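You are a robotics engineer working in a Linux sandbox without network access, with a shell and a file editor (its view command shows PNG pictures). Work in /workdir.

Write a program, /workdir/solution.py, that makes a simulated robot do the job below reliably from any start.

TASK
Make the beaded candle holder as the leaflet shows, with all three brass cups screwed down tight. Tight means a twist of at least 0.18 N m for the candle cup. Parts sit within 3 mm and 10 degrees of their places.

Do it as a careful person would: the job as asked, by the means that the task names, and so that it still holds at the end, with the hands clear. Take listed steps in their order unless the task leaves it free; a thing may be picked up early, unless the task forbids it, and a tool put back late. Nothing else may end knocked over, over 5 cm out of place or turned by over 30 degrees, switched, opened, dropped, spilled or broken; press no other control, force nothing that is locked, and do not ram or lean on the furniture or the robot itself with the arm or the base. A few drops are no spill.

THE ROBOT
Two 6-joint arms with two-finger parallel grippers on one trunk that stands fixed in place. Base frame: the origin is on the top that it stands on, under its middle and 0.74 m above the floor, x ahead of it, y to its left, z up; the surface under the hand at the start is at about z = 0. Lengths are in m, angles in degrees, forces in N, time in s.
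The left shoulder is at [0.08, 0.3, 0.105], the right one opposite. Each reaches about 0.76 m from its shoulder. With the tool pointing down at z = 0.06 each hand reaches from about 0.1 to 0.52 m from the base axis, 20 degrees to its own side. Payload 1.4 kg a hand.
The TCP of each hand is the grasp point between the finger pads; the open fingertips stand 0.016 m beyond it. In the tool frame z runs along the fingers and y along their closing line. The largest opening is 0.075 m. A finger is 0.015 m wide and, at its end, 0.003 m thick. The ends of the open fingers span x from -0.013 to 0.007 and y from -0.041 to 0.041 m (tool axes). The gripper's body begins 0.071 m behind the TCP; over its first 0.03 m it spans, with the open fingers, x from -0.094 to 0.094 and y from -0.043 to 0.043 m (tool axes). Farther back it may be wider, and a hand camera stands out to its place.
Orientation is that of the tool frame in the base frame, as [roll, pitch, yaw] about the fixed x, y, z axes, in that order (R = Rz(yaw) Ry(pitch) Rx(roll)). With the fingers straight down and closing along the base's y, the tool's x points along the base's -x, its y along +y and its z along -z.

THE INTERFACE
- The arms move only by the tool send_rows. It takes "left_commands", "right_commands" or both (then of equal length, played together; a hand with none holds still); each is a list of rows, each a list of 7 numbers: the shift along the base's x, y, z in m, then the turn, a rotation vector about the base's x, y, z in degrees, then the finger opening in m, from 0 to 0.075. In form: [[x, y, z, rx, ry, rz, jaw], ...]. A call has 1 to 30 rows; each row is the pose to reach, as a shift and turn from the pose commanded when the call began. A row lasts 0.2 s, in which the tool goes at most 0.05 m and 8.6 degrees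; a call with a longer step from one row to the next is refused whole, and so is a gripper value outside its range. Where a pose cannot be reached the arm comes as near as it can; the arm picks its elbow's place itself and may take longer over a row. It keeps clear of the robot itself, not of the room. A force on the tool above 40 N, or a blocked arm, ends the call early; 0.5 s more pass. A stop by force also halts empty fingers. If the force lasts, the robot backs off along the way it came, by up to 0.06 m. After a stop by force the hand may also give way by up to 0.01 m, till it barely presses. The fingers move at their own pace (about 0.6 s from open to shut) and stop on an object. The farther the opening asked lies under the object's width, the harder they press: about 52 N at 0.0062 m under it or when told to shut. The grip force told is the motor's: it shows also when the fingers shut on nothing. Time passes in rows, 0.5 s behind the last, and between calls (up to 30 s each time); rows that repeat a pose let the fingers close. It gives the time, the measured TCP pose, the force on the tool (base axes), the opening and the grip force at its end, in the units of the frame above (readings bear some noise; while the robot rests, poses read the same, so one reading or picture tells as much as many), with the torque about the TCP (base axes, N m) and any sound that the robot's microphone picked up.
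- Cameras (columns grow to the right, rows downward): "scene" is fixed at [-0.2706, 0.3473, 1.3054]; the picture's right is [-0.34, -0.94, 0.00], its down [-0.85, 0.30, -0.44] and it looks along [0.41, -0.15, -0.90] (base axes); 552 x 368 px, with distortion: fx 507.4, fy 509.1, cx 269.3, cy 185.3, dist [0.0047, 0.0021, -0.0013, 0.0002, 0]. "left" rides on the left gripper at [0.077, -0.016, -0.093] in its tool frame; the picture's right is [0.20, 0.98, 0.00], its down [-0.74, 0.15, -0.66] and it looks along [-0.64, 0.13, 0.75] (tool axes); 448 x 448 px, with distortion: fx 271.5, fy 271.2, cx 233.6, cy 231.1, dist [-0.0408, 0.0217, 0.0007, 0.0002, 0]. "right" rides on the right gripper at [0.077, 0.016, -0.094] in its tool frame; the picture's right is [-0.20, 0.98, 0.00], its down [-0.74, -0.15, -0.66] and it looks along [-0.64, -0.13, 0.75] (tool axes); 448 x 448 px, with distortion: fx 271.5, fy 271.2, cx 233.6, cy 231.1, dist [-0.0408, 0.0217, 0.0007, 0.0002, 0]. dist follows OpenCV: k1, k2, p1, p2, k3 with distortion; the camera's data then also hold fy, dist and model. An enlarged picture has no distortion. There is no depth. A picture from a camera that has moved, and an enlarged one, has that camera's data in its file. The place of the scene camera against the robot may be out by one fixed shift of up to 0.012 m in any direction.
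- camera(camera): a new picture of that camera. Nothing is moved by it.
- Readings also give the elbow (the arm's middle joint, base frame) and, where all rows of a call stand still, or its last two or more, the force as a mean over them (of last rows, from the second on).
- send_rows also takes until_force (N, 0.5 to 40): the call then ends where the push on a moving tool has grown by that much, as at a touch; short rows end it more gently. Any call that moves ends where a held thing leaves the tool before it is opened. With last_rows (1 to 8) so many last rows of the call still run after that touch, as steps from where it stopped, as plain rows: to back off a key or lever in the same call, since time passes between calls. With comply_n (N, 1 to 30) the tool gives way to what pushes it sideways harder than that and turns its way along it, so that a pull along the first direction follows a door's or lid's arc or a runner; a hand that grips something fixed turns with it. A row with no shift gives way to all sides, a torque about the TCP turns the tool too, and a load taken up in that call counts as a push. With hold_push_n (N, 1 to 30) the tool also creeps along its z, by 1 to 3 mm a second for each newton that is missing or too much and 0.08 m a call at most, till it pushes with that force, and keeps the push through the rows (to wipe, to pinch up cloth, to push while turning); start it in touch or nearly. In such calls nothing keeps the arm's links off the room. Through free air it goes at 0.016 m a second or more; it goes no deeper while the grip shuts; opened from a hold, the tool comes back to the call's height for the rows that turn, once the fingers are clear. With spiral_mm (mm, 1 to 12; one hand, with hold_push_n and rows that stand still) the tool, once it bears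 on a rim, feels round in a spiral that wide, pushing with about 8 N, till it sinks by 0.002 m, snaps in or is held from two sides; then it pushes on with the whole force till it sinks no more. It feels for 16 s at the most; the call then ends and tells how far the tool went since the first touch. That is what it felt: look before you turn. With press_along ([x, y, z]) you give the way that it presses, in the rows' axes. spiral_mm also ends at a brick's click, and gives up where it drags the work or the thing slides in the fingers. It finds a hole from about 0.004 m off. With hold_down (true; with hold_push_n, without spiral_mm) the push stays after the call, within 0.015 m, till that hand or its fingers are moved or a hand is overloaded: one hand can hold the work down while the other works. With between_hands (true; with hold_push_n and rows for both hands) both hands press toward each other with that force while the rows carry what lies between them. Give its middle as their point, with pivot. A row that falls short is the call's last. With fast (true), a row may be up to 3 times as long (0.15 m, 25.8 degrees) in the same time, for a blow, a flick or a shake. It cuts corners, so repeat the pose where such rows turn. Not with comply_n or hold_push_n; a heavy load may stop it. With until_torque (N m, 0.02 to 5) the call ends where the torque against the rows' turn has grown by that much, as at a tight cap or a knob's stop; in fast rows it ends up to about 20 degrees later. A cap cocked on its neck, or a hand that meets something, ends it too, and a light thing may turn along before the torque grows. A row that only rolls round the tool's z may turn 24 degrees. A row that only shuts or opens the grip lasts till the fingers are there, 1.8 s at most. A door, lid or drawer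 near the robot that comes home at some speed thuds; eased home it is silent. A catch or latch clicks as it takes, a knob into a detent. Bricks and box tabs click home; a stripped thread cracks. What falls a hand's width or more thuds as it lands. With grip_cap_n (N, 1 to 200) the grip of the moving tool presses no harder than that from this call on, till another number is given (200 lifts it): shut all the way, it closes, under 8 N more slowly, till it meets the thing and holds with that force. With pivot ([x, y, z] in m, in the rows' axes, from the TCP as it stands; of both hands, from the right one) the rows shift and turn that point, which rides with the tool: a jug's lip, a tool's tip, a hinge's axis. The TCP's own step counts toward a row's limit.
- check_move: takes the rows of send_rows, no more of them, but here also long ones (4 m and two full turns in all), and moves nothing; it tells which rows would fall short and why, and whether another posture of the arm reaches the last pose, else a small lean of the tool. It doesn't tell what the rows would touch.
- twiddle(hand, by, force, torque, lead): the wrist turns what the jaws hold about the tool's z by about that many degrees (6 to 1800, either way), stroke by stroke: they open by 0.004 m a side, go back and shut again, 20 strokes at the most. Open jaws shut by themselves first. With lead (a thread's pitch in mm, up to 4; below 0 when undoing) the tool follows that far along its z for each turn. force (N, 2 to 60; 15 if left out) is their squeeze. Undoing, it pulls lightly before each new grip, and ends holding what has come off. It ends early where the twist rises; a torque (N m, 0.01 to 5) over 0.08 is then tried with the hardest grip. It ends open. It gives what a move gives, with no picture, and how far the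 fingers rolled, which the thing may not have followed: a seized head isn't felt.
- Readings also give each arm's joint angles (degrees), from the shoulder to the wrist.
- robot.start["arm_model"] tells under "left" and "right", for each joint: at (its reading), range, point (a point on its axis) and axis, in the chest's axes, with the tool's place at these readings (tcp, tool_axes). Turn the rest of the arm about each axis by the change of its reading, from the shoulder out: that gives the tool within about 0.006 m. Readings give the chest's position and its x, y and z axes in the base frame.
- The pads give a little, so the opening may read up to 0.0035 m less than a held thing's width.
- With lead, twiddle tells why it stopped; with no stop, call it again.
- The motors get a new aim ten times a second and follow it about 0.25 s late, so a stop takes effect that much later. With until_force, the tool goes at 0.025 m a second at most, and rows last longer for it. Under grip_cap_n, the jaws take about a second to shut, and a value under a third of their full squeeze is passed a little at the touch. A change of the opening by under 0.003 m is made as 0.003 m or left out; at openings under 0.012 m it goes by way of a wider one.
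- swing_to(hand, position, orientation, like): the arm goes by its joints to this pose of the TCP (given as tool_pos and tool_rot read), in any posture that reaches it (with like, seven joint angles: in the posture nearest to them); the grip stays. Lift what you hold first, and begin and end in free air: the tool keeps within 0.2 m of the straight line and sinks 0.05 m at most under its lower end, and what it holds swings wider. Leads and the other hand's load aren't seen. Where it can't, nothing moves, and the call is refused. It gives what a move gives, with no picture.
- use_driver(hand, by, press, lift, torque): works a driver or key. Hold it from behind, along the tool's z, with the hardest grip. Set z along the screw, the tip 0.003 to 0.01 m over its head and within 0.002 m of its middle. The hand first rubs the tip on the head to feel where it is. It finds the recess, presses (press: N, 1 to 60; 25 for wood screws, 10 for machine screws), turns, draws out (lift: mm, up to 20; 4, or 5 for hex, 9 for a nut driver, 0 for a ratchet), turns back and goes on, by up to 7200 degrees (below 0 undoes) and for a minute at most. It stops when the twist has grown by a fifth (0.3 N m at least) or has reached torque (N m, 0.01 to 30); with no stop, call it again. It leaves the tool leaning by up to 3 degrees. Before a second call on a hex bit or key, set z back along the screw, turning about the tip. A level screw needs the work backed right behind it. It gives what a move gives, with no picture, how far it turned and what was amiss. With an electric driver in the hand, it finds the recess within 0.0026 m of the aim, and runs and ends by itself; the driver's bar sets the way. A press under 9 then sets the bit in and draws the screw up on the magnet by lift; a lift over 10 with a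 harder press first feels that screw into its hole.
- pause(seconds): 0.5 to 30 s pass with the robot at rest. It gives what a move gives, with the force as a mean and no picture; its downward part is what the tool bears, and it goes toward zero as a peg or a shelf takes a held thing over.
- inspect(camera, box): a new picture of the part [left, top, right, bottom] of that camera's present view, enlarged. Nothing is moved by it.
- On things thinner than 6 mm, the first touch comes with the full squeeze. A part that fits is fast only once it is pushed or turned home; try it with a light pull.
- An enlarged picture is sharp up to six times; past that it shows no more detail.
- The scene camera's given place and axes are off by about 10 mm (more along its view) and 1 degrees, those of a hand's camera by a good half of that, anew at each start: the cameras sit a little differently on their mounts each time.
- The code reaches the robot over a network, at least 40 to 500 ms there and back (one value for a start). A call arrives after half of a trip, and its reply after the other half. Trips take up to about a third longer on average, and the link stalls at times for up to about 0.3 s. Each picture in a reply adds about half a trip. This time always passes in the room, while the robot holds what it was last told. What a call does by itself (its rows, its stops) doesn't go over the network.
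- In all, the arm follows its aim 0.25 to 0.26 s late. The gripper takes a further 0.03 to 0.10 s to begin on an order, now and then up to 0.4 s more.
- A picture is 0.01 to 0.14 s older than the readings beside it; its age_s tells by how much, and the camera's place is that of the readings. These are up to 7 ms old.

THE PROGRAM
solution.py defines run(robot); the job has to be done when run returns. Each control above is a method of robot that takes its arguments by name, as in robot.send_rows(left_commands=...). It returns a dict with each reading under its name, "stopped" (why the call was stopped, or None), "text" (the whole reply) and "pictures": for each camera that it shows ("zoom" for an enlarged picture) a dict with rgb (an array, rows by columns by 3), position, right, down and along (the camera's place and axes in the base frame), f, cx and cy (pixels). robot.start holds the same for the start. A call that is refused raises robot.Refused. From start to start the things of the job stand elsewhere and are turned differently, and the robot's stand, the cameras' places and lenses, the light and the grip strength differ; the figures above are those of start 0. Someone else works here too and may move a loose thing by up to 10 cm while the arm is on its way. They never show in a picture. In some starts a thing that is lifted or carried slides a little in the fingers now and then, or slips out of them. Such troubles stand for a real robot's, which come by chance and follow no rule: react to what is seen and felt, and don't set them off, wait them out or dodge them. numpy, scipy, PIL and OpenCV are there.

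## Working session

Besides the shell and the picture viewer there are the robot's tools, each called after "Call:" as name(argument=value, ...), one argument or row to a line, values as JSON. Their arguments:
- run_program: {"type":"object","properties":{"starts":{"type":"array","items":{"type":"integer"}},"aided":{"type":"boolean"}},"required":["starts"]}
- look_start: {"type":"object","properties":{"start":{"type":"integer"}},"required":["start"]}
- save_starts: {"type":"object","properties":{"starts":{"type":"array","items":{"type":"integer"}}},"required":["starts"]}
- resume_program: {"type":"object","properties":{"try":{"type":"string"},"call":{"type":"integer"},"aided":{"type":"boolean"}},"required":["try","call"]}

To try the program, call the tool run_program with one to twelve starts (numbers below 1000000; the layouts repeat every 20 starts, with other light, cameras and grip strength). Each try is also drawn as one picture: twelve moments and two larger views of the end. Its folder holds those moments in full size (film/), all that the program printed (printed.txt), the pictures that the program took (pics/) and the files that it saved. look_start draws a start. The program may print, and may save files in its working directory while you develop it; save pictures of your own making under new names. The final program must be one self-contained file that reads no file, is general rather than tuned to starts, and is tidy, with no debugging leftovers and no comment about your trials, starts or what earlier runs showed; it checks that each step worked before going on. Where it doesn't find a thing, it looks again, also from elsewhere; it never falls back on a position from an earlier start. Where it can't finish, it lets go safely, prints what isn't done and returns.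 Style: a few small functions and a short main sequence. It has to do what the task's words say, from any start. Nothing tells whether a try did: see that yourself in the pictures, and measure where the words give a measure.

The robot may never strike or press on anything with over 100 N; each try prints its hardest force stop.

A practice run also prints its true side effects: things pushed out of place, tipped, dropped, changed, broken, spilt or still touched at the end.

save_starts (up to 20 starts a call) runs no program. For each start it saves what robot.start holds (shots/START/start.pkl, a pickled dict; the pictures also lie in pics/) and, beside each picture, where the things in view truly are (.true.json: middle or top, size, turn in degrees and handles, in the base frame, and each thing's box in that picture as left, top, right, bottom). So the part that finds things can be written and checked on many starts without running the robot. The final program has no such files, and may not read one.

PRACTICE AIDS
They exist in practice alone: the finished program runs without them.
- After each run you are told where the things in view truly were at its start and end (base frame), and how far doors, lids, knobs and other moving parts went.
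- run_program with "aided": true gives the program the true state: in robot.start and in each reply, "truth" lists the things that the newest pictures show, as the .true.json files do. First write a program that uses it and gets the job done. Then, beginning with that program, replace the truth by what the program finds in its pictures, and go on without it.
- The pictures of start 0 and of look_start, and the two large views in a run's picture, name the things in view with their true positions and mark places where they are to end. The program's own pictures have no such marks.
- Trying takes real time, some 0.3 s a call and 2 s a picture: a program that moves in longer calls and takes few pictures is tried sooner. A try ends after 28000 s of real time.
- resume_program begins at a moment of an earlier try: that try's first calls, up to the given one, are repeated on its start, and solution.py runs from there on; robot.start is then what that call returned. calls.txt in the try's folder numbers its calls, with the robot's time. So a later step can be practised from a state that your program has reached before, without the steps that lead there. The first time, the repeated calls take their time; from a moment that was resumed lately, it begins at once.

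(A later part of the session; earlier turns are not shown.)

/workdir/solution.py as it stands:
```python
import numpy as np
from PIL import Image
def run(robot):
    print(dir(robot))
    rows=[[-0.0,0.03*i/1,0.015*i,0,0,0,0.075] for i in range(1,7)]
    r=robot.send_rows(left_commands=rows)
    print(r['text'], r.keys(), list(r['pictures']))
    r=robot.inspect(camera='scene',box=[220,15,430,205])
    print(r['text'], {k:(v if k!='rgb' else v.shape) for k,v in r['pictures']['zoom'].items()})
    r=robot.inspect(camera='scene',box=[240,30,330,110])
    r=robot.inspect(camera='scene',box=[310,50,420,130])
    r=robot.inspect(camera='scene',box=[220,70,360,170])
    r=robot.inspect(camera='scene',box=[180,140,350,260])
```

View /workdir/pics/t.png

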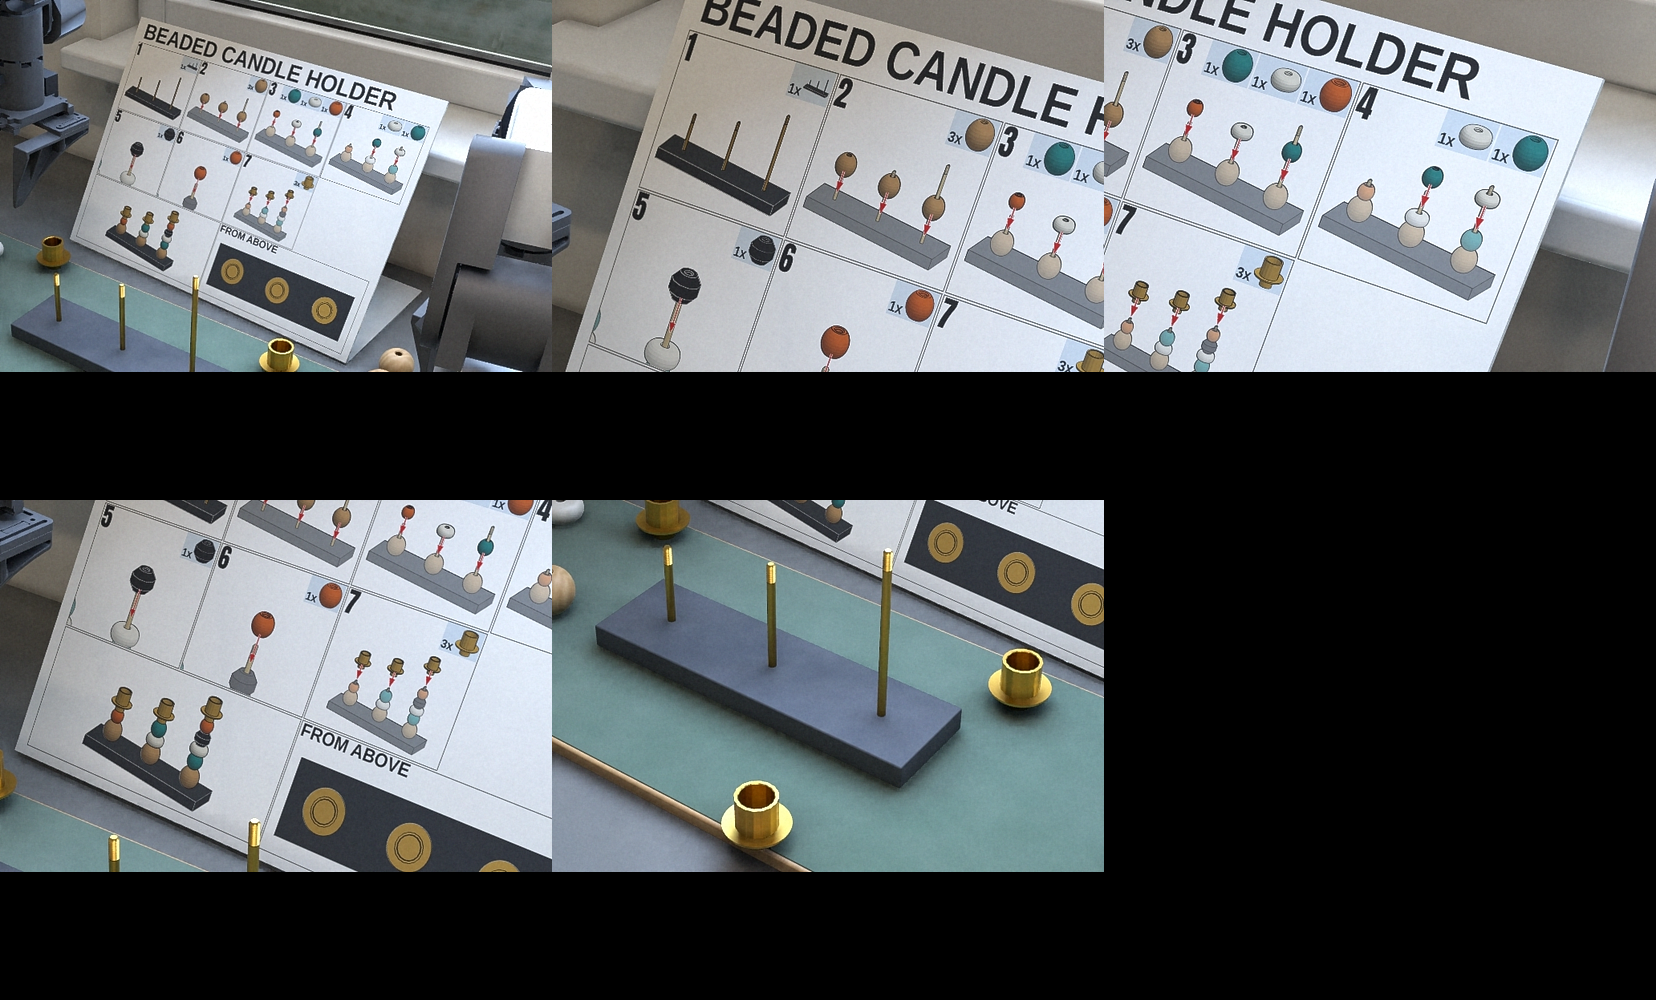

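View /workdir/runs/003_start1/film.png

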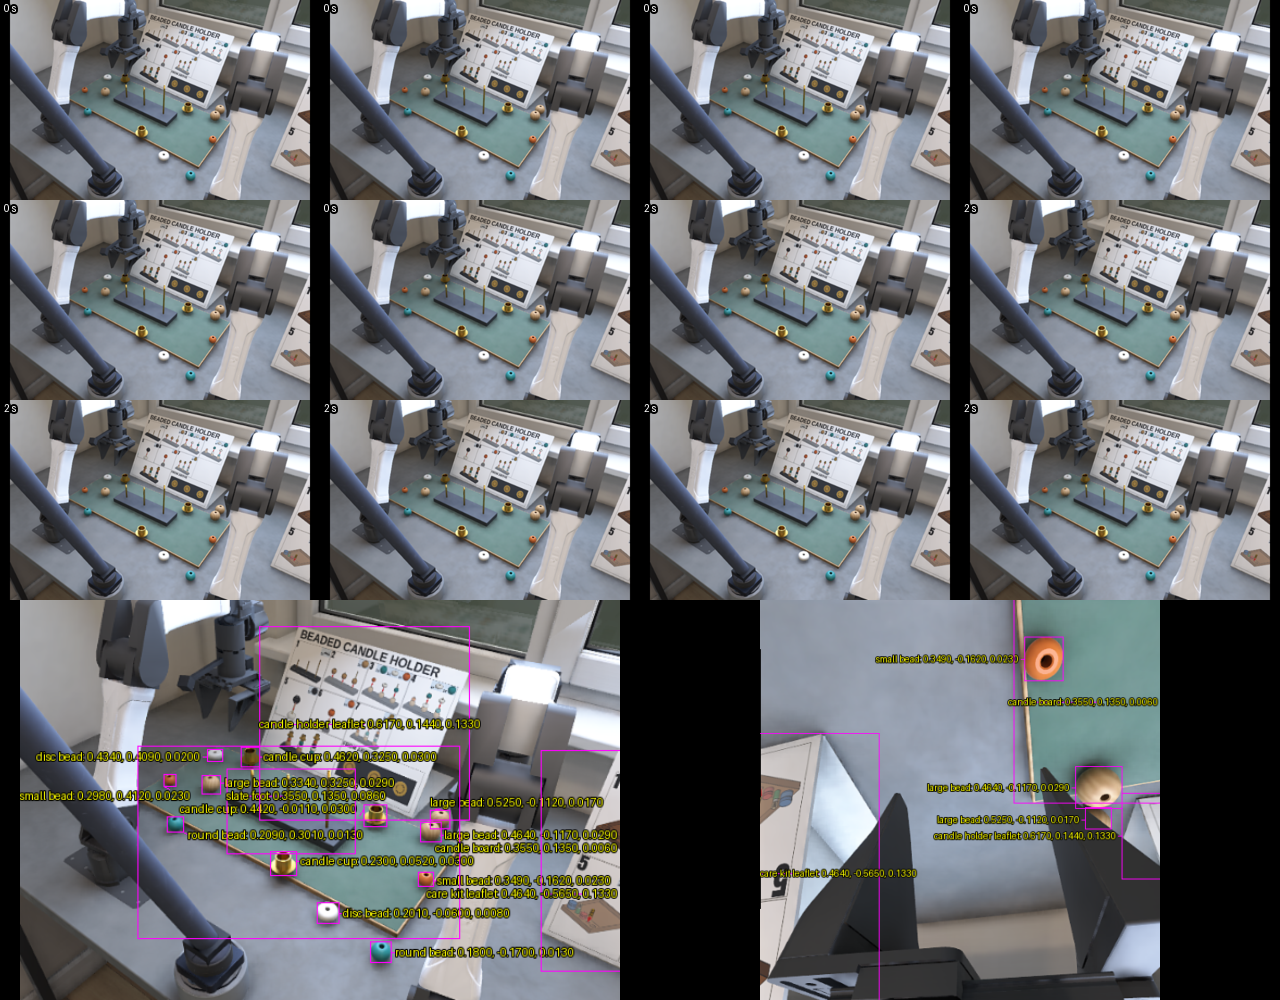

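```bash
cd /workdir; mkdir -p dev
cat > dev/kin.py <<'E'
import numpy as np, pickle
from scipy.spatial.transform import Rotation as Rot
np.set_printoptions(precision=4,suppress=True,linewidth=160)
def rv(a,deg): return Rot.from_rotvec(np.asarray(a)*np.radians(deg)).as_matrix()
def fk(m,q,chest):
    R=np.eye(3);t=np.zeros(3)
    for p,a,q0,qi in zip(m['point'],m['axis'],m['at'],q):
        a=np.array(a);p=np.array(p)
        if not a.any(): continue
        Ri=rv(a/np.linalg.norm(a),qi-q0)
        t=t+R@(p-Ri@p);R=R@Ri
    return R@np.array(m['tcp'])+t+chest,R@np.array(m['tool_axes']).T
def frames(m,q,chest):
    R=np.eye(3);t=np.zeros(3);out=[]
    for p,a,q0,qi in zip(m['point'],m['axis'],m['at'],q):
        a=np.array(a);p=np.array(p)
        if not a.any(): continue
        out.append((R@p+t+chest,R@a))
        Ri=rv(a/np.linalg.norm(a),qi-q0)
        t=t+R@(p-Ri@p);R=R@Ri
    return out
if __name__=='__main__':
  for s in (0,1,6,9):
    d=pickle.load(open(f'shots/{s}/start.pkl','rb'))
    for h in ('left','right'):
        m=d['arm_model'][h];c=np.array(d['chest position'])
        q=[0,0,0,90,90,90,0]
        print(s,h,c)
        for p,a in frames(m,q,c): print('  ',p,a)
        print(*fk(m,q,c),sep='\n')
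E
python3 dev/kin.py | head -60; python3 -c "
import pickle
for s in range(20):
    d=pickle.load(open(f'shots/{s}/start.pkl','rb'))
    print(s,d['left_tool_pos'],d['right_tool_pos'],d['arm_model']['left']['point'][0],d['arm_model']['right']['point'][0],[ (p['f'],p['cx'],p['cy'],p['rgb'].shape) for c,p in d['pictures'].items() if c!='scene'])
"
```

```text
0 left [0.0002 0.0002 0.1052]
   [0.0602 0.3002 0.0643] [ 0.  0. -1.]
   [0.0802 0.3001 0.1052] [0. 1. 0.]
   [0.0802 0.3002 0.3692] [ 0.  1. -0.]
   [0.3252 0.3002 0.4293] [0. 1. 0.]
   [0.3647 0.3002 0.3552] [ 1. -0. -0.]
   [0.3252 0.3002 0.3199] [-0.      0.0001  1.    ]
[0.2812 0.3002 0.189 ]
[[-1.      0.      0.    ]
 [ 0.0001  1.     -0.0001]
 [-0.     -0.0001 -1.    ]]
0 right [0.0002 0.0002 0.1052]
   [ 0.0602 -0.2998  0.0643] [0. 0. 1.]
   [ 0.0802 -0.2997  0.1052] [0. 1. 0.]
   [ 0.0802 -0.2998  0.3692] [0. 1. 0.]
   [ 0.3252 -0.2998  0.4292] [0. 1. 0.]
   [ 0.3647 -0.2999  0.3552] [-1.     -0.      0.0001]
   [ 0.3252 -0.2998  0.3199] [-0.      0.0001 -1.    ]
[ 0.2812 -0.2998  0.1889]
[[-1.      0.     -0.    ]
 [-0.      1.      0.0001]
 [ 0.      0.0001 -1.    ]]
1 left [-0.      0.      0.1049]
   [0.06  0.3   0.064] [ 0.  0. -1.]
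   [0.08   0.2999 0.1049] [0.0001 1.     0.    ]
   [0.08  0.3   0.369] [ 0.0001  1.     -0.    ]
   [0.3249 0.2999 0.4289] [ 0.0001  1.     -0.    ]
   [0.3644 0.3    0.355 ] [ 1.     -0.0001 -0.    ]
   [0.325  0.3    0.3196] [ 0. -0.  1.]
[0.2809 0.3    0.1886]
[[-1.      0.     -0.    ]
 [ 0.0001  1.      0.    ]
 [ 0.      0.     -1.    ]]
1 right [-0.      0.      0.1049]
   [ 0.06  -0.3    0.064] [0. 0. 1.]
   [ 0.08   -0.2999  0.1049] [0.0001 1.0001 0.    ]
   [ 0.08   -0.3     0.3689] [ 0.0001  1.0001 -0.    ]
   [ 0.325  -0.3     0.4289] [ 0.0001  1.0001 -0.    ]
   [ 0.3645 -0.3     0.3548] [-1.      0.0001  0.0002]
   [ 0.3249 -0.3     0.3195] [-0.0002 -0.0001 -1.    ]
[ 0.281  -0.3     0.1886]
[[-1.      0.0001 -0.0002]
 [ 0.0001  1.     -0.0001]
 [ 0.0002 -0.0001 -1.    ]]
6 left [-0.0001 -0.0001  0.1049]
   [0.0599 0.2999 0.064 ] [ 0.  0. -1.]
   [0.0799 0.2999 0.1049] [0. 1. 0.]
   [0.0799 0.2999 0.3689] [0. 1. 0.]
   [0.3249 0.2998 0.429 ] [ 0.  1. -0.]
   [0.3644 0.2998 0.3549] [ 1. -0. -0.]
   [0.3249 0.2998 0.3196] [-0.      0.0001  1.    ]
[0.2809 0.2999 0.1886]
[[-1.      0.0001  0.    ]
 [ 0.0001  1.     -0.0001]
 [-0.     -0.0001 -1.    ]]
6 right [-0.0001 -0.0001  0.1049]
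   [ 0.0599 -0.3001  0.064 ] [0. 0. 1.]
   [ 0.0799 -0.3001  0.1049] [-0.0001  1.      0.    ]
   [ 0.0799 -0.3001  0.369 ] [-0.0001  1.      0.    ]
   [ 0.3249 -0.3     0.4289] [-0.0001  1.      0.    ]
0 [0.3962, 0.2969, 0.1189] [0.3866, -0.2212, 0.124] [0.06, 0.3, -0.0409] [0.06, -0.3, -0.0409] [(271.5, 233.6, 231.1, (448, 448, 3)), (271.5, 233.6, 231.1, (448, 448, 3))]
1 [0.397, 0.2967, 0.1241] [0.3875, -0.2209, 0.122] [0.06, 0.3, -0.0409] [0.06, -0.3, -0.0409] [(271.5, 233.6, 231.1, (448, 448, 3)), (271.5, 233.6, 231.1, (448, 448, 3))]
2 [0.3971, 0.2969, 0.1169] [0.3864, -0.221, 0.1223] [0.06, 0.3, -0.0409] [0.06, -0.3, -0.0409] [(271.5, 233.6, 231.1, (448, 448, 3)), (271.5, 233.6, 231.1, (448, 448, 3))]
3 [0.3963, 0.2968, 0.1163] [0.3871, -0.2212, 0.122] [0.06, 0.3, -0.0409] [0.06, -0.3, -0.0409] [(271.5, 233.6, 231.1, (448, 448, 3)), (271.5, 233.6, 231.1, (448, 448, 3))]
4 [0.3967, 0.2968, 0.1168] [0.3867, -0.221, 0.1225] [0.06, 0.3, -0.0409] [0.06, -0.3, -0.0409] [(271.5, 233.6, 231.1, (448, 448, 3)), (271.5, 233.6, 231.1, (448, 448, 3))]
5 [0.3967, 0.2964, 0.1173] [0.3873, -0.2208, 0.1224] [0.06, 0.3, -0.0409] [0.06, -0.3, -0.0409] [(271.5, 233.6, 231.1, (448, 448, 3)), (271.5, 233.6, 231.1, (448, 448, 3))]
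6 [0.3974, 0.2968, 0.1253] [0.3064, -0.2969, 0.1224] [0.06, 0.3, -0.0409] [0.06, -0.3, -0.0409] [(271.5, 233.6, 231.1, (448, 448, 3)), (271.5, 233.6, 231.1, (448, 448, 3))]
7 [0.3961, 0.2966, 0.1173] [0.3861, -0.2214, 0.1226] [0.06, 0.3, -0.0409] [0.06, -0.3, -0.0409] [(271.5, 233.6, 231.1, (448, 448, 3)), (271.5, 233.6, 231.1, (448, 448, 3))]
8 [0.3968, 0.2968, 0.1253] [0.3861, -0.2211, 0.1245] [0.06, 0.3, -0.0409] [0.06, -0.3, -0.0409] [(271.5, 233.6, 231.1, (448, 448, 3)), (271.5, 233.6, 231.1, (448, 448, 3))]
9 [0.3966, 0.2966, 0.1168] [0.3963, -0.2967, 0.122] [0.06, 0.3, -0.0409] [0.06, -0.3, -0.0409] [(271.5, 233.6, 231.1, (448, 448, 3)), (271.5, 233.6, 231.1, (448, 448, 3))]
10 [0.3963, 0.2967, 0.1216] [0.384, -0.2219, 0.1265] [0.06, 0.3, -0.0409] [0.06, -0.3, -0.0409] [(271.5, 233.6, 231.1, (448, 448, 3)), (271.5, 233.6, 231.1, (448, 448, 3))]
11 [0.3984, 0.2971, 0.1133] [0.3873, -0.2205, 0.1224] [0.06, 0.3, -0.0409] [0.06, -0.3, -0.0409] [(271.5, 233.6, 231.1, (448, 448, 3)), (271.5, 233.6, 231.1, (448, 448, 3))]
12 [0.3972, 0.2963, 0.1053] [0.3928, -0.2968, 0.1236] [0.06, 0.3, -0.0409] [0.06, -0.3, -0.0409] [(271.5, 233.6, 231.1, (448, 448, 3)), (271.5, 233.6, 231.1, (448, 448, 3))]
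13 [0.2903, 0.4363, 0.0941] [0.3862, -0.2212, 0.1227] [0.06, 0.3, -0.0409] [0.06, -0.3, -0.0409] [(271.5, 233.6, 231.1, (448, 448, 3)), (271.5, 233.6, 231.1, (448, 448, 3))]
14 [0.3977, 0.2962, 0.1165] [0.3875, -0.2211, 0.122] [0.06, 0.3, -0.0409] [0.06, -0.3, -0.0409] [(271.5, 233.6, 231.1, (448, 448, 3)), (271.5, 233.6, 231.1, (448, 448, 3))]
15 [0.3967, 0.2965, 0.1116] [0.3979, -0.2966, 0.1211] [0.06, 0.3, -0.0409] [0.06, -0.3, -0.0409] [(271.5, 233.6, 231.1, (448, 448, 3)), (271.5, 233.6, 231.1, (448, 448, 3))]
16 [0.3968, 0.2969, 0.1253] [0.3866, -0.2209, 0.1238] [0.06, 0.3, -0.0409] [0.06, -0.3, -0.0409] [(271.5, 233.6, 231.1, (448, 448, 3)), (271.5, 233.6, 231.1, (448, 448, 3))]
17 [0.3927, 0.2964, 0.118] [0.3874, -0.2211, 0.1218] [0.06, 0.3, -0.0409] [0.06, -0.3, -0.0409] [(271.5, 233.6, 231.1, (448, 448, 3)), (271.5, 233.6, 231.1, (448, 448, 3))]
18 [0.397, 0.2966, 0.1163] [0.3867, -0.221, 0.1222] [0.06, 0.3, -0.0409] [0.06, -0.3, -0.0409] [(271.5, 233.6, 231.1, (448, 448, 3)), (271.5, 233.6, 231.1, (448, 448, 3))]
19 [0.3965, 0.2971, 0.1165] [0.3872, -0.2213, 0.1219] [0.06, 0.3, -0.0409] [0.06, -0.3, -0.0409] [(271.5, 233.6, 231.1, (448, 448, 3)), (271.5, 233.6, 231.1, (448, 448, 3))]
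```

```bash
cd /workdir; cat > dev/lib.py <<'E'
import numpy as np, pickle, cv2
from scipy.spatial.transform import Rotation as Rot
np.set_printoptions(precision=4,suppress=True,linewidth=160)
def rot(axis,deg): return Rot.from_rotvec(np.asarray(axis,float)*np.radians(deg)).as_matrix()
X,Y,Z=np.eye(3)
DOWN=np.diag([-1.,1,-1])
BASE={'left':np.array([0.06,0.3,0]),'right':np.array([0.06,-0.3,0])}
def tool_R(yaw,lean=0,side=0):
    """yaw: heading of the hand; lean>0: fingers point ahead"""
    return rot(Z,yaw)@rot(Y,-lean)@rot(X,side)@DOWN
def ik(hand,p,R):
    """joints (azimuth, shoulder, elbow, wrist pitch, wrist side, roll) deg or None"""
    W=p-0.044*R[:,0]-0.1662*R[:,2]-BASE[hand]
    az=np.degrees(np.arctan2(W[1],W[0]))
    L=rot(Z,-az)@R
    z=L[:,2]
    side=np.degrees(np.arcsin(np.clip(z[1],-1,1)))
    pit=np.degrees(np.arctan2(z[0],-z[2]))
    M=(rot(Y,-pit)@rot(X,side)@DOWN).T@L
    roll=np.degrees(np.arctan2(M[1,0],M[0,0]))
    r=np.hypot(W[0],W[1])-0.02-0.074*np.sin(np.radians(pit))
    h=W[2]-0.105+0.074*np.cos(np.radians(pit))
    a,b=0.264,np.hypot(.245,.06); d=np.hypot(r,h)
    if d>a+b-1e-4 or d<0.03: return None
    sh=np.degrees(np.arctan2(r,h)-np.arccos((a*a+d*d-b*b)/(2*a*d)))
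    el=180-np.degrees(np.arccos((a*a+b*b-d*d)/(2*a*b)))+np.degrees(np.arctan2(.06,.245))
    return np.array([az,sh,el,180-sh-el-pit,side,roll])
LIM=np.array([[-148,148],[-88,118],[2,175],[-88,88],[-88,88],[-118,118]])
def margin(hand,p,R):
    q=ik(hand,np.array(p,float),R)
    return -99 if q is None else min((q-LIM[:,0]).min(),(LIM[:,1]-q).min())
def pose(r,hand):
    return np.array(r[hand+'_tool_pos']),Rot.from_euler('xyz',r[hand+'_tool_rot'],degrees=True).as_matrix()
class Bot:
    def __init__(s,robot):
        s.robot=robot;s.r=robot.start;s.jaw={h:s.r[h+'_opening'] if s.r[h+'_grasp_force']<3 else 0 for h in BASE};s.log=[]
        s.jaw={h:min(v,.075) for h,v in s.jaw.items()}
    def pose(s,h): return pose(s.r,h)
    def rows(s,h,rows,**k):
        s.r=s.robot.send_rows(**{h+'_commands':[list(map(float,x)) for x in rows]},**k)
        if s.r['stopped']: print('STOP',s.r['stopped'])
        for key in s.r:
            if 'reach' in key: print(key,s.r[key])
        return s.r
    def shift(s,h,d,w=(0,0,0),step=0.03,hold=1,**k):
        d=np.array(d,float);w=np.array(w,float)
        n=int(max(1,np.ceil(np.linalg.norm(d)/step),np.ceil(np.linalg.norm(w)/7)))
        while n>28:
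            s.shift(h,d/2,w/2,step,hold,**k); return s.shift(h,d/2,w/2,step,hold,**k)
        return s.rows(h,[[*(d*min(1,i/n)),*(w*min(1,i/n)),s.jaw[h]] for i in range(1,n+1+hold)],**k)
    def go(s,h,p,R=None,n=1,**k):
        for i in range(n):
            p0,R0=s.pose(h)
            w=np.zeros(3) if R is None else Rot.from_matrix(R@R0.T).as_rotvec(degrees=True)
            s.shift(h,np.array(p)-p0,w,**k)
        return s.r
    def grip(s,h,j,**k):
        s.jaw[h]=j
        return s.rows(h,[[0,0,0,0,0,0,j]]*3,**k)
    def pic(s,cam,box=None,tag=''):
        r=s.robot.camera(camera=cam) if box is None else s.robot.inspect(camera=cam,box=list(box))
        p=r['pictures'][cam if box is None else 'zoom']
        s.log.append(dict(cam=cam,box=box,tag=tag,pic=p,r={k:v for k,v in s.r.items() if k not in('pictures','text')},truth=r.get('truth')))
        return p
    def save(s): pickle.dump(s.log,open('log.pkl','wb'))
def project(pic,P):
    d=np.atleast_2d(P)-pic['position']
    x=d@pic['right']/(d@pic['along']);y=d@pic['down']/(d@pic['along'])
    k=pic.get('dist',[0]*5);r2=x*x+y*y;g=1+k[0]*r2+k[1]*r2*r2
    return np.c_[pic['f']*(x*g+2*k[2]*x*y+k[3]*(r2+2*x*x))+pic['cx'],pic.get('fy',pic['f'])*(y*g+k[2]*(r2+2*y*y)+2*k[3]*x*y)+pic['cy']]
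E
cat > dev/t1.py <<'E'
from lib import *
d=pickle.load(open('shots/0/start.pkl','rb'))
for h in BASE: print(ik(h,*pose(d,h)),d[h+'_joint angles'])
print('max z for radius, lean')
for r in np.arange(0.1,0.62,0.04):
    out=[]
    for lean in (-45,-30,-15,0,10,20,30,45,60):
        zs=[z for z in np.arange(0,0.5,0.002) if margin('left',[0.06+r,0.3,z],tool_R(0,lean))>0]
        out.append('%4.0f..%3.0f'%(min(zs)*1e3,max(zs)*1e3) if zs else '    -    ')
    print('%.2f'%r,*out)
E
python3 dev/t1.py
```

```text
[-0.3769 25.2391 75.2269 80.5327 -0.2066 -0.3768] [0.4, 25.2, 0.0, 75.2, 80.5, 89.8, 0.3]
[11.9079 25.1782 74.1922 81.8042  0.2455 11.8054] [11.9, 25.2, 0.0, 74.1, 81.9, 89.7, 11.9]
max z for radius, lean
0.10    0.. 82    0..104    0..124    0..148    0..168    0..194    0..226   62..290     -    
0.14    0.. 68    0..100    0..132    0..166    0..192    0..222    0..260    0..326  114..406
0.18    0.. 44    0.. 92    0..132    0..176    0..208    0..242    0..282    0..350   42..428
0.22    0.. 10    0.. 74    0..128    0..180    0..216    0..254    0..296    0..366   32..442
0.26     -        0.. 50    0..116    0..176    0..218    0..260    0..304    0..376   14..448
0.30     -        0.. 12    0.. 98    0..168    0..214    0..258    0..306    0..378    0..448
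0.34     -         -        0.. 68    0..152    0..202    0..252    0..302    0..374    0..444
0.38     -         -        0.. 26    0..128    0..184    0..238    0..290    0..364    0..432
0.42     -         -         -        0.. 90    0..158    0..216    0..272    0..348    0..416
0.46     -         -         -        0.. 32    0..116    0..184    0..244    0..322    0..396
0.50     -         -         -         -        0.. 46    0..134    0..202    0..290    0..370
0.54     -         -         -         -         -        0.. 56    0..148    0..250    0..340
0.58     -         -         -         -         -         -        0.. 68    0..202    0..302
```

```bash
cd /workdir; cat > dev/e1.py <<'E'
def run(robot):
    b=Bot(robot)
    print(robot.start.get('truth'))
    h='left'
    b.go(h,[0.37,0.3,0.14],tool_R(0,5))
    b.go(h,[0.33,0.27,0.22],tool_R(-10,22))
    b.go(h,[0.355,0.135,0.19],tool_R(-30,22),n=2)
    p=b.pic('left',tag='foot')
    b.pic('scene')
    b.go('right',[0.33,-0.2,0.16],tool_R(10,15))
    b.go('right',[0.30,-0.1,0.2],tool_R(60,40),n=2)
    b.pic('right',tag='other')
    # small steps
    for d in ([1,0,0],[0,1,0],[0,0,1]):
        for sg in (1,-1):
            for i in range(8):
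                p0,R0=b.pose(h)
                b.shift(h,np.array(d)*sg*0.001)
                p1,R1=b.pose(h)
                print(d,sg,(p1-p0)*1e3,Rot.from_matrix(R1@R0.T).as_rotvec(degrees=True).round(2),b.r['left_wrist_force'],b.r['left_joint angles'])
    b.go('right',[0.28,-0.2,0.15],tool_R(10,10))
    b.go(h,[0.3,0.16,0.17],tool_R(-30,10))
    b.go(h,[0.275,0.16,0.075],tool_R(-30,0),n=2)
    p=b.pic('left',tag='facet')
    for P in ([0.275,0.16,0.024],[0.263,0.1,0.023],[0.206,0.133,0.018]):
        u=project(p,P)[0]
        try: b.pic('left',np.clip([u[0]-55,u[1]-55,u[0]+55,u[1]+55],0,447).astype(int).tolist())
        except Exception as e: print(e)
    b.save()
E
cat dev/lib.py dev/e1.py > solution.py
```

```text
(no output)
```

Call:
run_program(
  starts=[3],
  aided=true,
)

```text
start 3: the program ran to its end; ended at 71 s after 66 calls; force stops 0; side effects: none; picture: runs/004_start3/film.png
truly, at the start (base frame, m): large bead middle [0.426, -0.048, 0.029], turned -41.0 degrees; small bead middle [0.204, 0.262, 0.011], turned -14.0 degrees; large bead middle [0.436, 0.362, 0.029], turned 100.0 degrees; disc bead middle [0.245, 0.042, 0.02], turned -95.0 degrees; round bead middle [0.294, 0.425, 0.025], turned 91.0 degrees; large bead middle [0.462, -0.118, 0.029], turned -77.0 degrees; round bead middle [0.137, -0.135, 0.013], turned 41.0 degrees; faceted bead middle [0.275, 0.16, 0.024], turned -139.0 degrees; small bead middle [0.263, 0.1, 0.023], turned -17.0 degrees; candle cup middle [0.206, 0.133, 0.018], turned 90.0 degrees; candle cup middle [0.189, -0.084, 0.018], turned 166.0 degrees; candle cup middle [0.463, 0.231, 0.03], turned -7.0 degrees; slate foot middle [0.355, 0.135, 0.086], turned -90.0 degrees; candle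 board middle [0.355, 0.135, 0.006], turned -90.0 degrees; candle holder leaflet middle [0.614, 0.125, 0.133], turned -90.0 degrees; polish bottle middle [0.245, -0.51, 0.041], turned -90.0 degrees
truly, at the end (base frame, m): large bead middle [0.426, -0.048, 0.029], turned -41.0 degrees; small bead middle [0.204, 0.262, 0.011], turned -14.0 degrees; large bead middle [0.436, 0.362, 0.029], turned 100.0 degrees; disc bead middle [0.245, 0.042, 0.02], turned -95.0 degrees; round bead middle [0.294, 0.425, 0.025], turned 91.0 degrees; large bead middle [0.462, -0.118, 0.029], turned -77.0 degrees; round bead middle [0.137, -0.135, 0.013], turned 41.0 degrees; faceted bead middle [0.275, 0.16, 0.024], turned -139.0 degrees; small bead middle [0.263, 0.1, 0.023], turned -17.0 degrees; candle cup middle [0.206, 0.133, 0.018], turned 90.0 degrees; candle cup middle [0.189, -0.084, 0.018], turned 166.0 degrees; candle cup middle [0.463, 0.231, 0.03], turned -7.0 degrees; slate foot middle [0.355, 0.135, 0.086], turned -90.0 degrees; candle board middle [0.355, 0.135, 0.006], turned -90.0 degrees; candle holder leaflet middle [0.614, 0.125, 0.133], turned -90.0 degrees; polish bottle middle [0.245, -0.51, 0.041], turned -90.0 degrees
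 4.6, 0.0, 85.6, 67.5, 89.4, -1.8]
[0, 1, 0] -1 [-0.1 -0.3  0. ] [0. 0. 0.] [-1.3, -0.7, -1.0] [28.6, 4.6, 0.0, 85.6, 67.5, 89.4, -1.8]
[0, 1, 0] -1 [0. 0. 0.] [0. 0. 0.] [-0.3, -0.9, -0.4] [28.6, 4.6, 0.0, 85.6, 67.5, 89.4, -1.8]
[0, 1, 0] -1 [ 0.5 -0.8  1. ] [-0.05 -0.09 -0.1 ] [-1.1, 1.3, -1.4] [28.7, 4.7, 0.0, 85.4, 67.5, 89.4, -1.8]
[0, 1, 0] -1 [-0.3 -0.6 -0.3] [0. 0. 0.] [-1.5, 0.7, -1.5] [28.8, 4.7, 0.0, 85.4, 67.5, 89.4, -1.7]
[0, 1, 0] -1 [-0.2 -0.4  0. ] [-0.08  0.05 -0.04] [-1.3, 1.0, -1.4] [28.9, 4.7, 0.0, 85.4, 67.5, 89.4, -1.6]
[0, 1, 0] -1 [-0.3 -1.3 -0.2] [0. 0. 0.] [-0.9, 0.7, -1.6] [29.1, 4.9, 0.0, 85.3, 67.5, 89.4, -1.4]
[0, 1, 0] -1 [ 1.  -1.5 -0.3] [-0.03  0.13 -0.04] [-1.3, 1.0, -1.1] [29.2, 5.2, 0.0, 85.0, 67.5, 89.4, -1.3]
[0, 1, 0] -1 [-0.5 -0.3  0.1] [0. 0. 0.] [-0.2, 0.5, 0.1] [29.3, 5.2, 0.0, 85.0, 67.5, 89.4, -1.2]
[0, 0, 1] 1 [ 0.1 -0.9  0.6] [-0.05 -0.09  0.  ] [-1.2, 1.2, -1.2] [29.4, 5.2, 0.0, 84.9, 67.5, 89.4, -1.1]
[0, 0, 1] 1 [ 1.  -0.4  2. ] [-0.1  -0.17  0.1 ] [-1.0, 0.2, -0.9] [29.3, 5.4, 0.0, 84.2, 67.8, 89.4, -1.1]
[0, 0, 1] 1 [0.1 0.  1.1] [0. 0. 0.] [-1.6, 0.7, -1.9] [29.3, 5.5, 0.0, 83.8, 68.1, 89.4, -1.1]
[0, 0, 1] 1 [ 0.6 -0.1  0.9] [0. 0. 0.] [-0.4, -0.3, -1.4] [29.3, 5.6, 0.0, 83.5, 68.2, 89.4, -1.1]
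[0, 0, 1] 1 [-0.7  0.   0.2] [ 0.05  0.09 -0.  ] [-0.1, 0.6, -2.2] [29.4, 5.6, 0.0, 83.4, 68.5, 89.4, -1.1]
[0, 0, 1] 1 [-0.4  0.4  1.3] [0. 0. 0.] [-1.6, -0.6, -1.0] [29.3, 5.6, 0.0, 83.1, 68.8, 89.4, -1.1]
[0, 0, 1] 1 [ 0.  -0.3  0.9] [0. 0. 0.] [-0.3, 1.3, -0.4] [29.4, 5.6, 0.0, 82.9, 68.9, 89.4, -1.1]
[0, 0, 1] 1 [0.1 0.2 0.9] [-0.05 -0.09  0.  ] [-0.8, 0.4, -2.3] [29.3, 5.7, 0.0, 82.6, 69.1, 89.4, -1.1]
[0, 0, 1] -1 [0.1 0.1 0.1] [0. 0. 0.] [-0.3, 0.9, 0.0] [29.3, 5.7, 0.0, 82.7, 69.1, 89.4, -1.1]
[0, 0, 1] -1 [-0.3 -0.6 -0.8] [ 0.05  0.09 -0.  ] [-0.8, 1.0, -0.7] [29.4, 5.7, 0.0, 82.8, 69.0, 89.4, -1.1]
[0, 0, 1] -1 [ 0.2 -0.1 -0.5] [0. 0. 0.] [0.6, -0.5, 0.2] [29.4, 5.7, 0.0, 83.0, 68.8, 89.4, -1.0]
[0, 0, 1] -1 [ 0.1  0.  -2.1] [0. 0. 0.] [0.7, -0.9, 0.4] [29.4, 5.6, 0.0, 83.4, 68.5, 89.4, -1.0]
[0, 0, 1] -1 [ 0.   0.  -0.1] [0. 0. 0.] [0.3, 0.5, 1.2] [29.4, 5.7, 0.0, 83.4, 68.5, 89.4, -1.0]
[0, 0, 1] -1 [ 0.1  0.3 -1.6] [0.05 0.09 0.  ] [1.0, -1.1, 1.6] [29.4, 5.6, 0.0, 83.8, 68.2, 89.4, -1.0]
[0, 0, 1] -1 [-0.1 -0.2 -1.2] [0.05 0.09 0.  ] [0.8, -0.9, 0.7] [29.4, 5.6, 0.0, 84.1, 68.0, 89.4, -1.0]
[0, 0, 1] -1 [ 0.1  0.1 -1.3] [-0.08  0.05 -0.04] [0.8, -0.3, 1.4] [29.4, 5.6, 0.0, 84.3, 67.8, 89.4, -1.0]
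```

```bash
cd /workdir; cat > dev/mont.py <<'E'
import sys,glob
from PIL import Image,ImageDraw
def mont(fs,out='pics/t.png',cols=3,size=448):
    rows=(len(fs)+cols-1)//cols
    W=Image.new('RGB',(size*cols,size*rows))
    for i,f in enumerate(fs):
        im=Image.open(f).convert('RGB') if isinstance(f,str) else Image.fromarray(f)
        k=size/max(im.size); im=im.resize((int(im.size[0]*k),int(im.size[1]*k)),Image.LANCZOS)
        if isinstance(f,str): ImageDraw.Draw(im).text((2,2),f.split('/')[-1],fill=(255,255,0))
        W.paste(im,((i%cols)*size,(i//cols)*size))
    W.save('/workdir/'+out)
if __name__=='__main__':
    mont(sys.argv[3:],cols=int(sys.argv[1]),size=int(sys.argv[2]))
E
ls runs/004_start3 runs/004_start3/pics; sed -n 2,25p runs/004_start3/printed.txt | cut -c1-150; python3 dev/mont.py 4 448 $(ls runs/004_start3/pics/*.png | grep -v /000)
```

```text
runs/004_start3:
calls.txt
film
film.png
log.pkl
pics
printed.txt
solution.py

runs/004_start3/pics:
000_left.json
000_left.png
000_right.json
000_right.png
000_scene.json
000_scene.png
006_left.json
006_left.png
007_scene.json
007_scene.png
012_right.json
012_right.png
075_left.json
075_left.png
076_zoom.json
076_zoom.png
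077_zoom.json
077_zoom.png
078_zoom.json
078_zoom.png
[1, 0, 0] 1 [ 1.  -0.7 -1.2] [ 0.05  0.09 -0.  ] [0.4, 1.2, -1.8] [29.3, 5.3, 0.0, 84.7, 67.8, 89.5, -1.1]
[1, 0, 0] 1 [ 1.4  0.  -0.1] [0.  0.  0.1] [-1.9, 2.2, -1.7] [29.2, 5.6, 0.0, 84.4, 67.8, 89.5, -1.1]
[1, 0, 0] 1 [ 1.6 -0.1  0.6] [-0.1  -0.17  0.1 ] [-0.2, -0.6, 0.7] [29.1, 5.8, 0.0, 84.1, 67.7, 89.5, -1.2]
[1, 0, 0] 1 [ 1.1 -1.2  0.2] [ 0.   0.  -0.1] [-1.8, 0.7, -1.3] [29.2, 6.1, 0.0, 83.8, 67.8, 89.5, -1.1]
[1, 0, 0] 1 [ 0.8 -0.2 -0.1] [ 0.08 -0.05  0.04] [-1.0, 0.7, -0.9] [29.1, 6.3, 0.0, 83.5, 67.7, 89.5, -1.2]
[1, 0, 0] 1 [ 1.1 -0.1 -0.2] [0. 0. 0.] [-1.8, -0.4, -1.4] [29.1, 6.5, 0.0, 83.3, 67.7, 89.5, -1.2]
[1, 0, 0] 1 [ 1.  -0.3 -0.2] [0. 0. 0.] [-0.3, 0.2, -1.1] [29.1, 6.7, 0.0, 83.1, 67.7, 89.5, -1.3]
[1, 0, 0] 1 [ 0.5  0.5 -0.2] [ 0.   0.  -0.1] [-0.9, 0.8, -1.2] [29.0, 6.8, 0.0, 83.1, 67.7, 89.4, -1.4]
[1, 0, 0] -1 [-0.1 -0.1  0. ] [0. 0. 0.] [0.6, 0.2, -0.2] [29.0, 6.8, 0.0, 83.1, 67.7, 89.4, -1.4]
[1, 0, 0] -1 [-0.1  0.   0. ] [0. 0. 0.] [0.6, 0.2, 1.0] [29.0, 6.8, 0.0, 83.1, 67.7, 89.4, -1.4]
[1, 0, 0] -1 [-0.4 -0.3 -0.3] [ 0.05  0.09 -0.1 ] [0.6, -0.8, 0.5] [29.1, 6.8, 0.0, 83.2, 67.7, 89.5, -1.4]
[1, 0, 0] -1 [-1.3  0.  -0.8] [ 0.05  0.09 -0.  ] [0.6, 0.2, -0.9] [29.1, 6.6, 0.0, 83.5, 67.7, 89.5, -1.3]
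[1, 0, 0] -1 [-1.   0.   0.5] [-0.05 -0.09  0.  ] [1.1, -0.2, 1.2] [29.2, 6.4, 0.0, 83.7, 67.7, 89.5, -1.3]
[1, 0, 0] -1 [-0.8  0.   0.4] [0. 0. 0.] [0.5, -1.1, 0.7] [29.3, 6.2, 0.0, 83.8, 67.7, 89.5, -1.2]
[1, 0, 0] -1 [-0.8 -0.2  0.1] [-0.08  0.05  0.06] [2.1, -0.2, 0.6] [29.3, 6.0, 0.0, 84.0, 67.7, 89.5, -1.1]
[1, 0, 0] -1 [-1.3  0.8 -0.9] [ 0.05  0.09 -0.1 ] [2.1, -0.3, 1.2] [29.3, 5.7, 0.0, 84.4, 67.6, 89.5, -1.1]
[0, 1, 0] 1 [0.1 0.1 0.1] [-0.  -0.   0.1] [1.5, -1.1, 1.8] [29.3, 5.7, 0.0, 84.4, 67.6, 89.5, -1.1]
[0, 1, 0] 1 [-0.9  1.5 -0.3] [ 0.08 -0.05  0.04] [0.4, -0.5, 1.5] [29.2, 5.4, 0.0, 84.9, 67.5, 89.5, -1.2]
[0, 1, 0] 1 [0.1 0.5 0.2] [0.  0.  0.1] [1.7, -0.7, 1.6] [29.1, 5.4, 0.0, 84.9, 67.5, 89.4, -1.3]
[0, 1, 0] 1 [0.3 0.3 0.1] [ 0.  -0.  -0.1] [0.7, -1.1, 0.1] [29.0, 5.4, 0.0, 84.9, 67.5, 89.4, -1.3]
[0, 1, 0] 1 [0.  1.2 0.3] [-0.05 -0.09 -0.  ] [0.6, -0.6, 1.4] [28.9, 5.2, 0.0, 85.0, 67.5, 89.4, -1.5]
[0, 1, 0] 1 [-0.9  0.9  0. ] [0. 0. 0.] [1.6, -1.0, 0.9] [28.8, 4.9, 0.0, 85.3, 67.5, 89.4, -1.6]
[0, 1, 0] 1 [0.4 1.1 0.5] [ 0.03 -0.13  0.04] [2.1, -0.5, 0.7] [28.6, 4.8, 0.0, 85.3, 67.5, 89.4, -1.7]
[0, 1, 0] 1 [-0.9  1.  -0.7] [0.05 0.09 0.  ] [1.1, -1.1, 0.7] [28.6, 4.6, 0.0, 85.6, 67.5, 89.4, -1.8]
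```

View /workdir/pics/t.png

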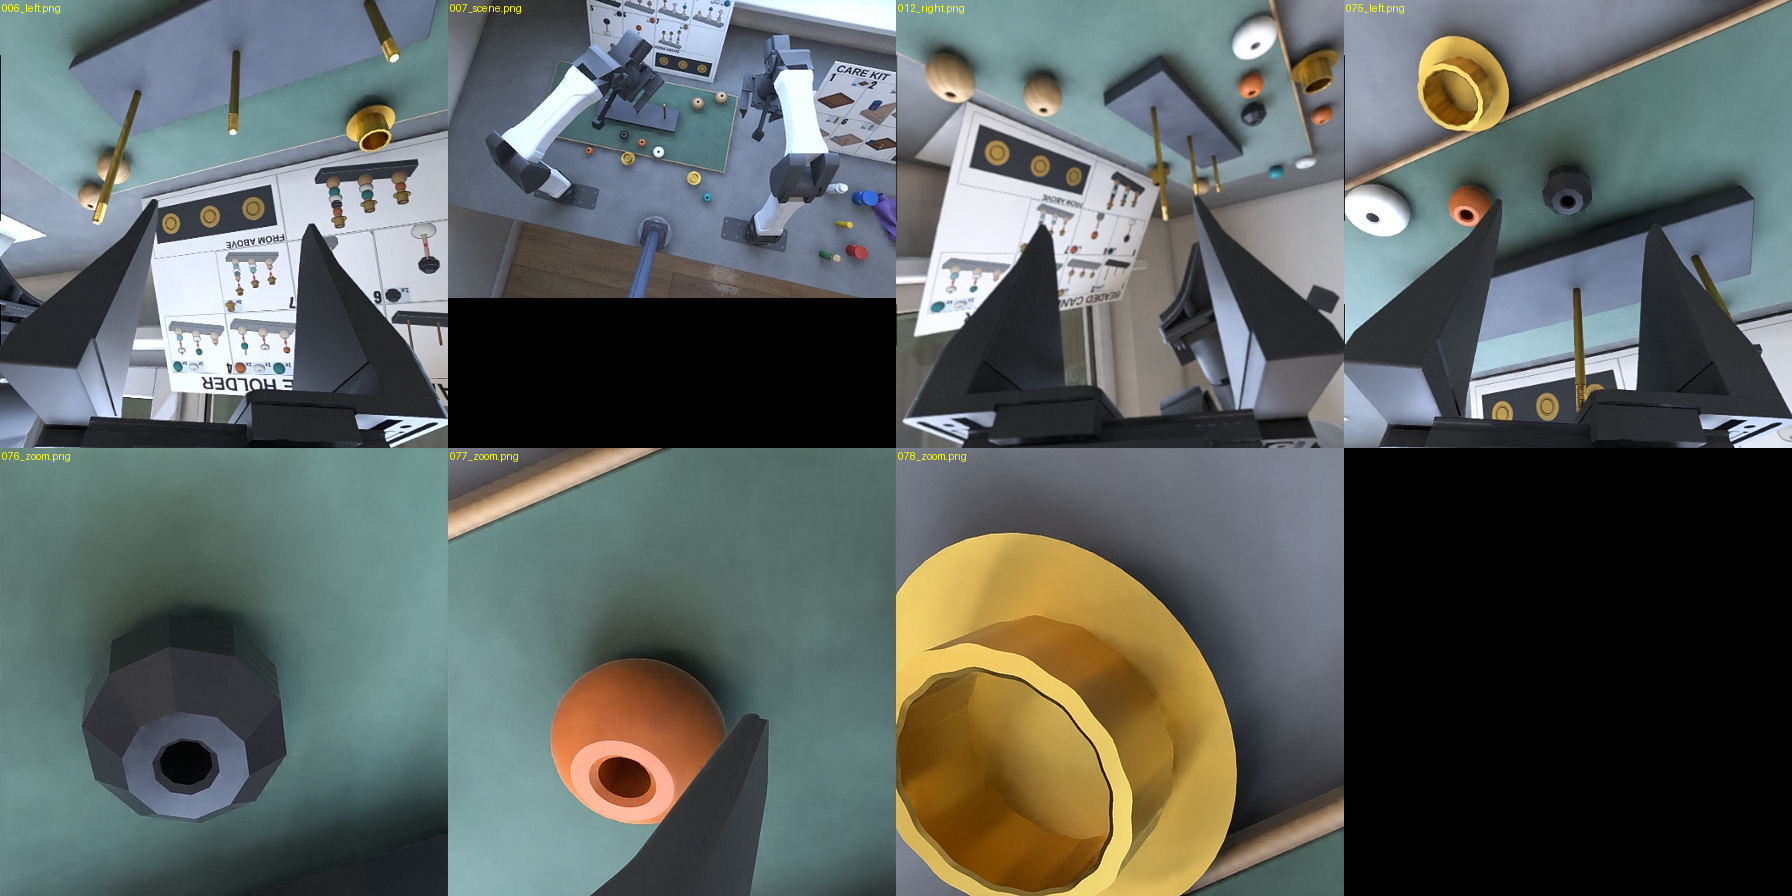

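```bash
cd /workdir
cat > dev/e2.py <<'E'
def run(robot):
    b=Bot(robot)
    T=robot.start['truth']
    T=T['things'] if isinstance(T,dict) else T
    F=np.array([t for t in T if t['name']=='slate foot'][0]['centre']);F[2]=0
    rng=np.random.default_rng(1)
    def home(h,z=0.24):
        s=1 if h=='left' else -1
        b.go(h,[0.27,s*0.33,z],tool_R(0,25))
    for h in BASE:
        p,R=b.pose(h)
        b.go(h,p+[-0.03,0,0.03],tool_R(0,12))
        home(h)
    for h in BASE:
        n=0
        while n<22:
            p=F+[rng.uniform(-.14,.03),rng.uniform(-.2,.2),rng.uniform(.2,.27)]
            lean=rng.uniform(8,30)
            d=F-p+[0,rng.uniform(-.08,.08),0]
            az=np.degrees(np.arctan2(*(p-BASE[h])[1::-1]))
            yaw=az+rng.uniform(-70,70)
            R=tool_R(yaw,lean,rng.uniform(-15,15))
            if margin(h,p,R)<4 or np.hypot(*(p-BASE[h])[:2])<0.17: continue
            cam=p+R@[0.077,0,-0.093];al=R@[-0.64,0,0.75]
            ok=True
            for y in(-.1,.1):
                v=F+[0,y,0.03]-cam
                if v@al/np.linalg.norm(v)<np.cos(np.radians(40)): ok=False
            if not ok: continue
            p0,R0=b.pose(h)
            w=Rot.from_matrix(R@R0.T).as_rotvec()
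            if min(margin(h,p0+(p-p0)*t,Rot.from_rotvec(w*t).as_matrix()@R0) for t in np.linspace(.1,1,10))<1: continue
            b.go(h,p,R,hold=3)
            pic=b.pic(h,tag='cal');n+=1
            if n in(3,9):
                for y in (-.085,0.085):
                    u=project(pic,F+[0,y,.161 if y<0 else 0.095])[0]
                    if (u>50).all() and (u<398).all(): b.pic(h,[int(u[0]-45),int(u[1]-45),int(u[0]+45),int(u[1]+45)],tag='tip')
        home(h)
        for j in(0.075,0.05,0.03,0.0):
            b.grip(h,j);b.pic(h,tag='finger');b.pic(h,[130,130,330,330],tag='fingerz')
        b.grip(h,.075)
    b.save()
E
cat dev/lib.py dev/e2.py > solution.py
```

```text
(no output)
```

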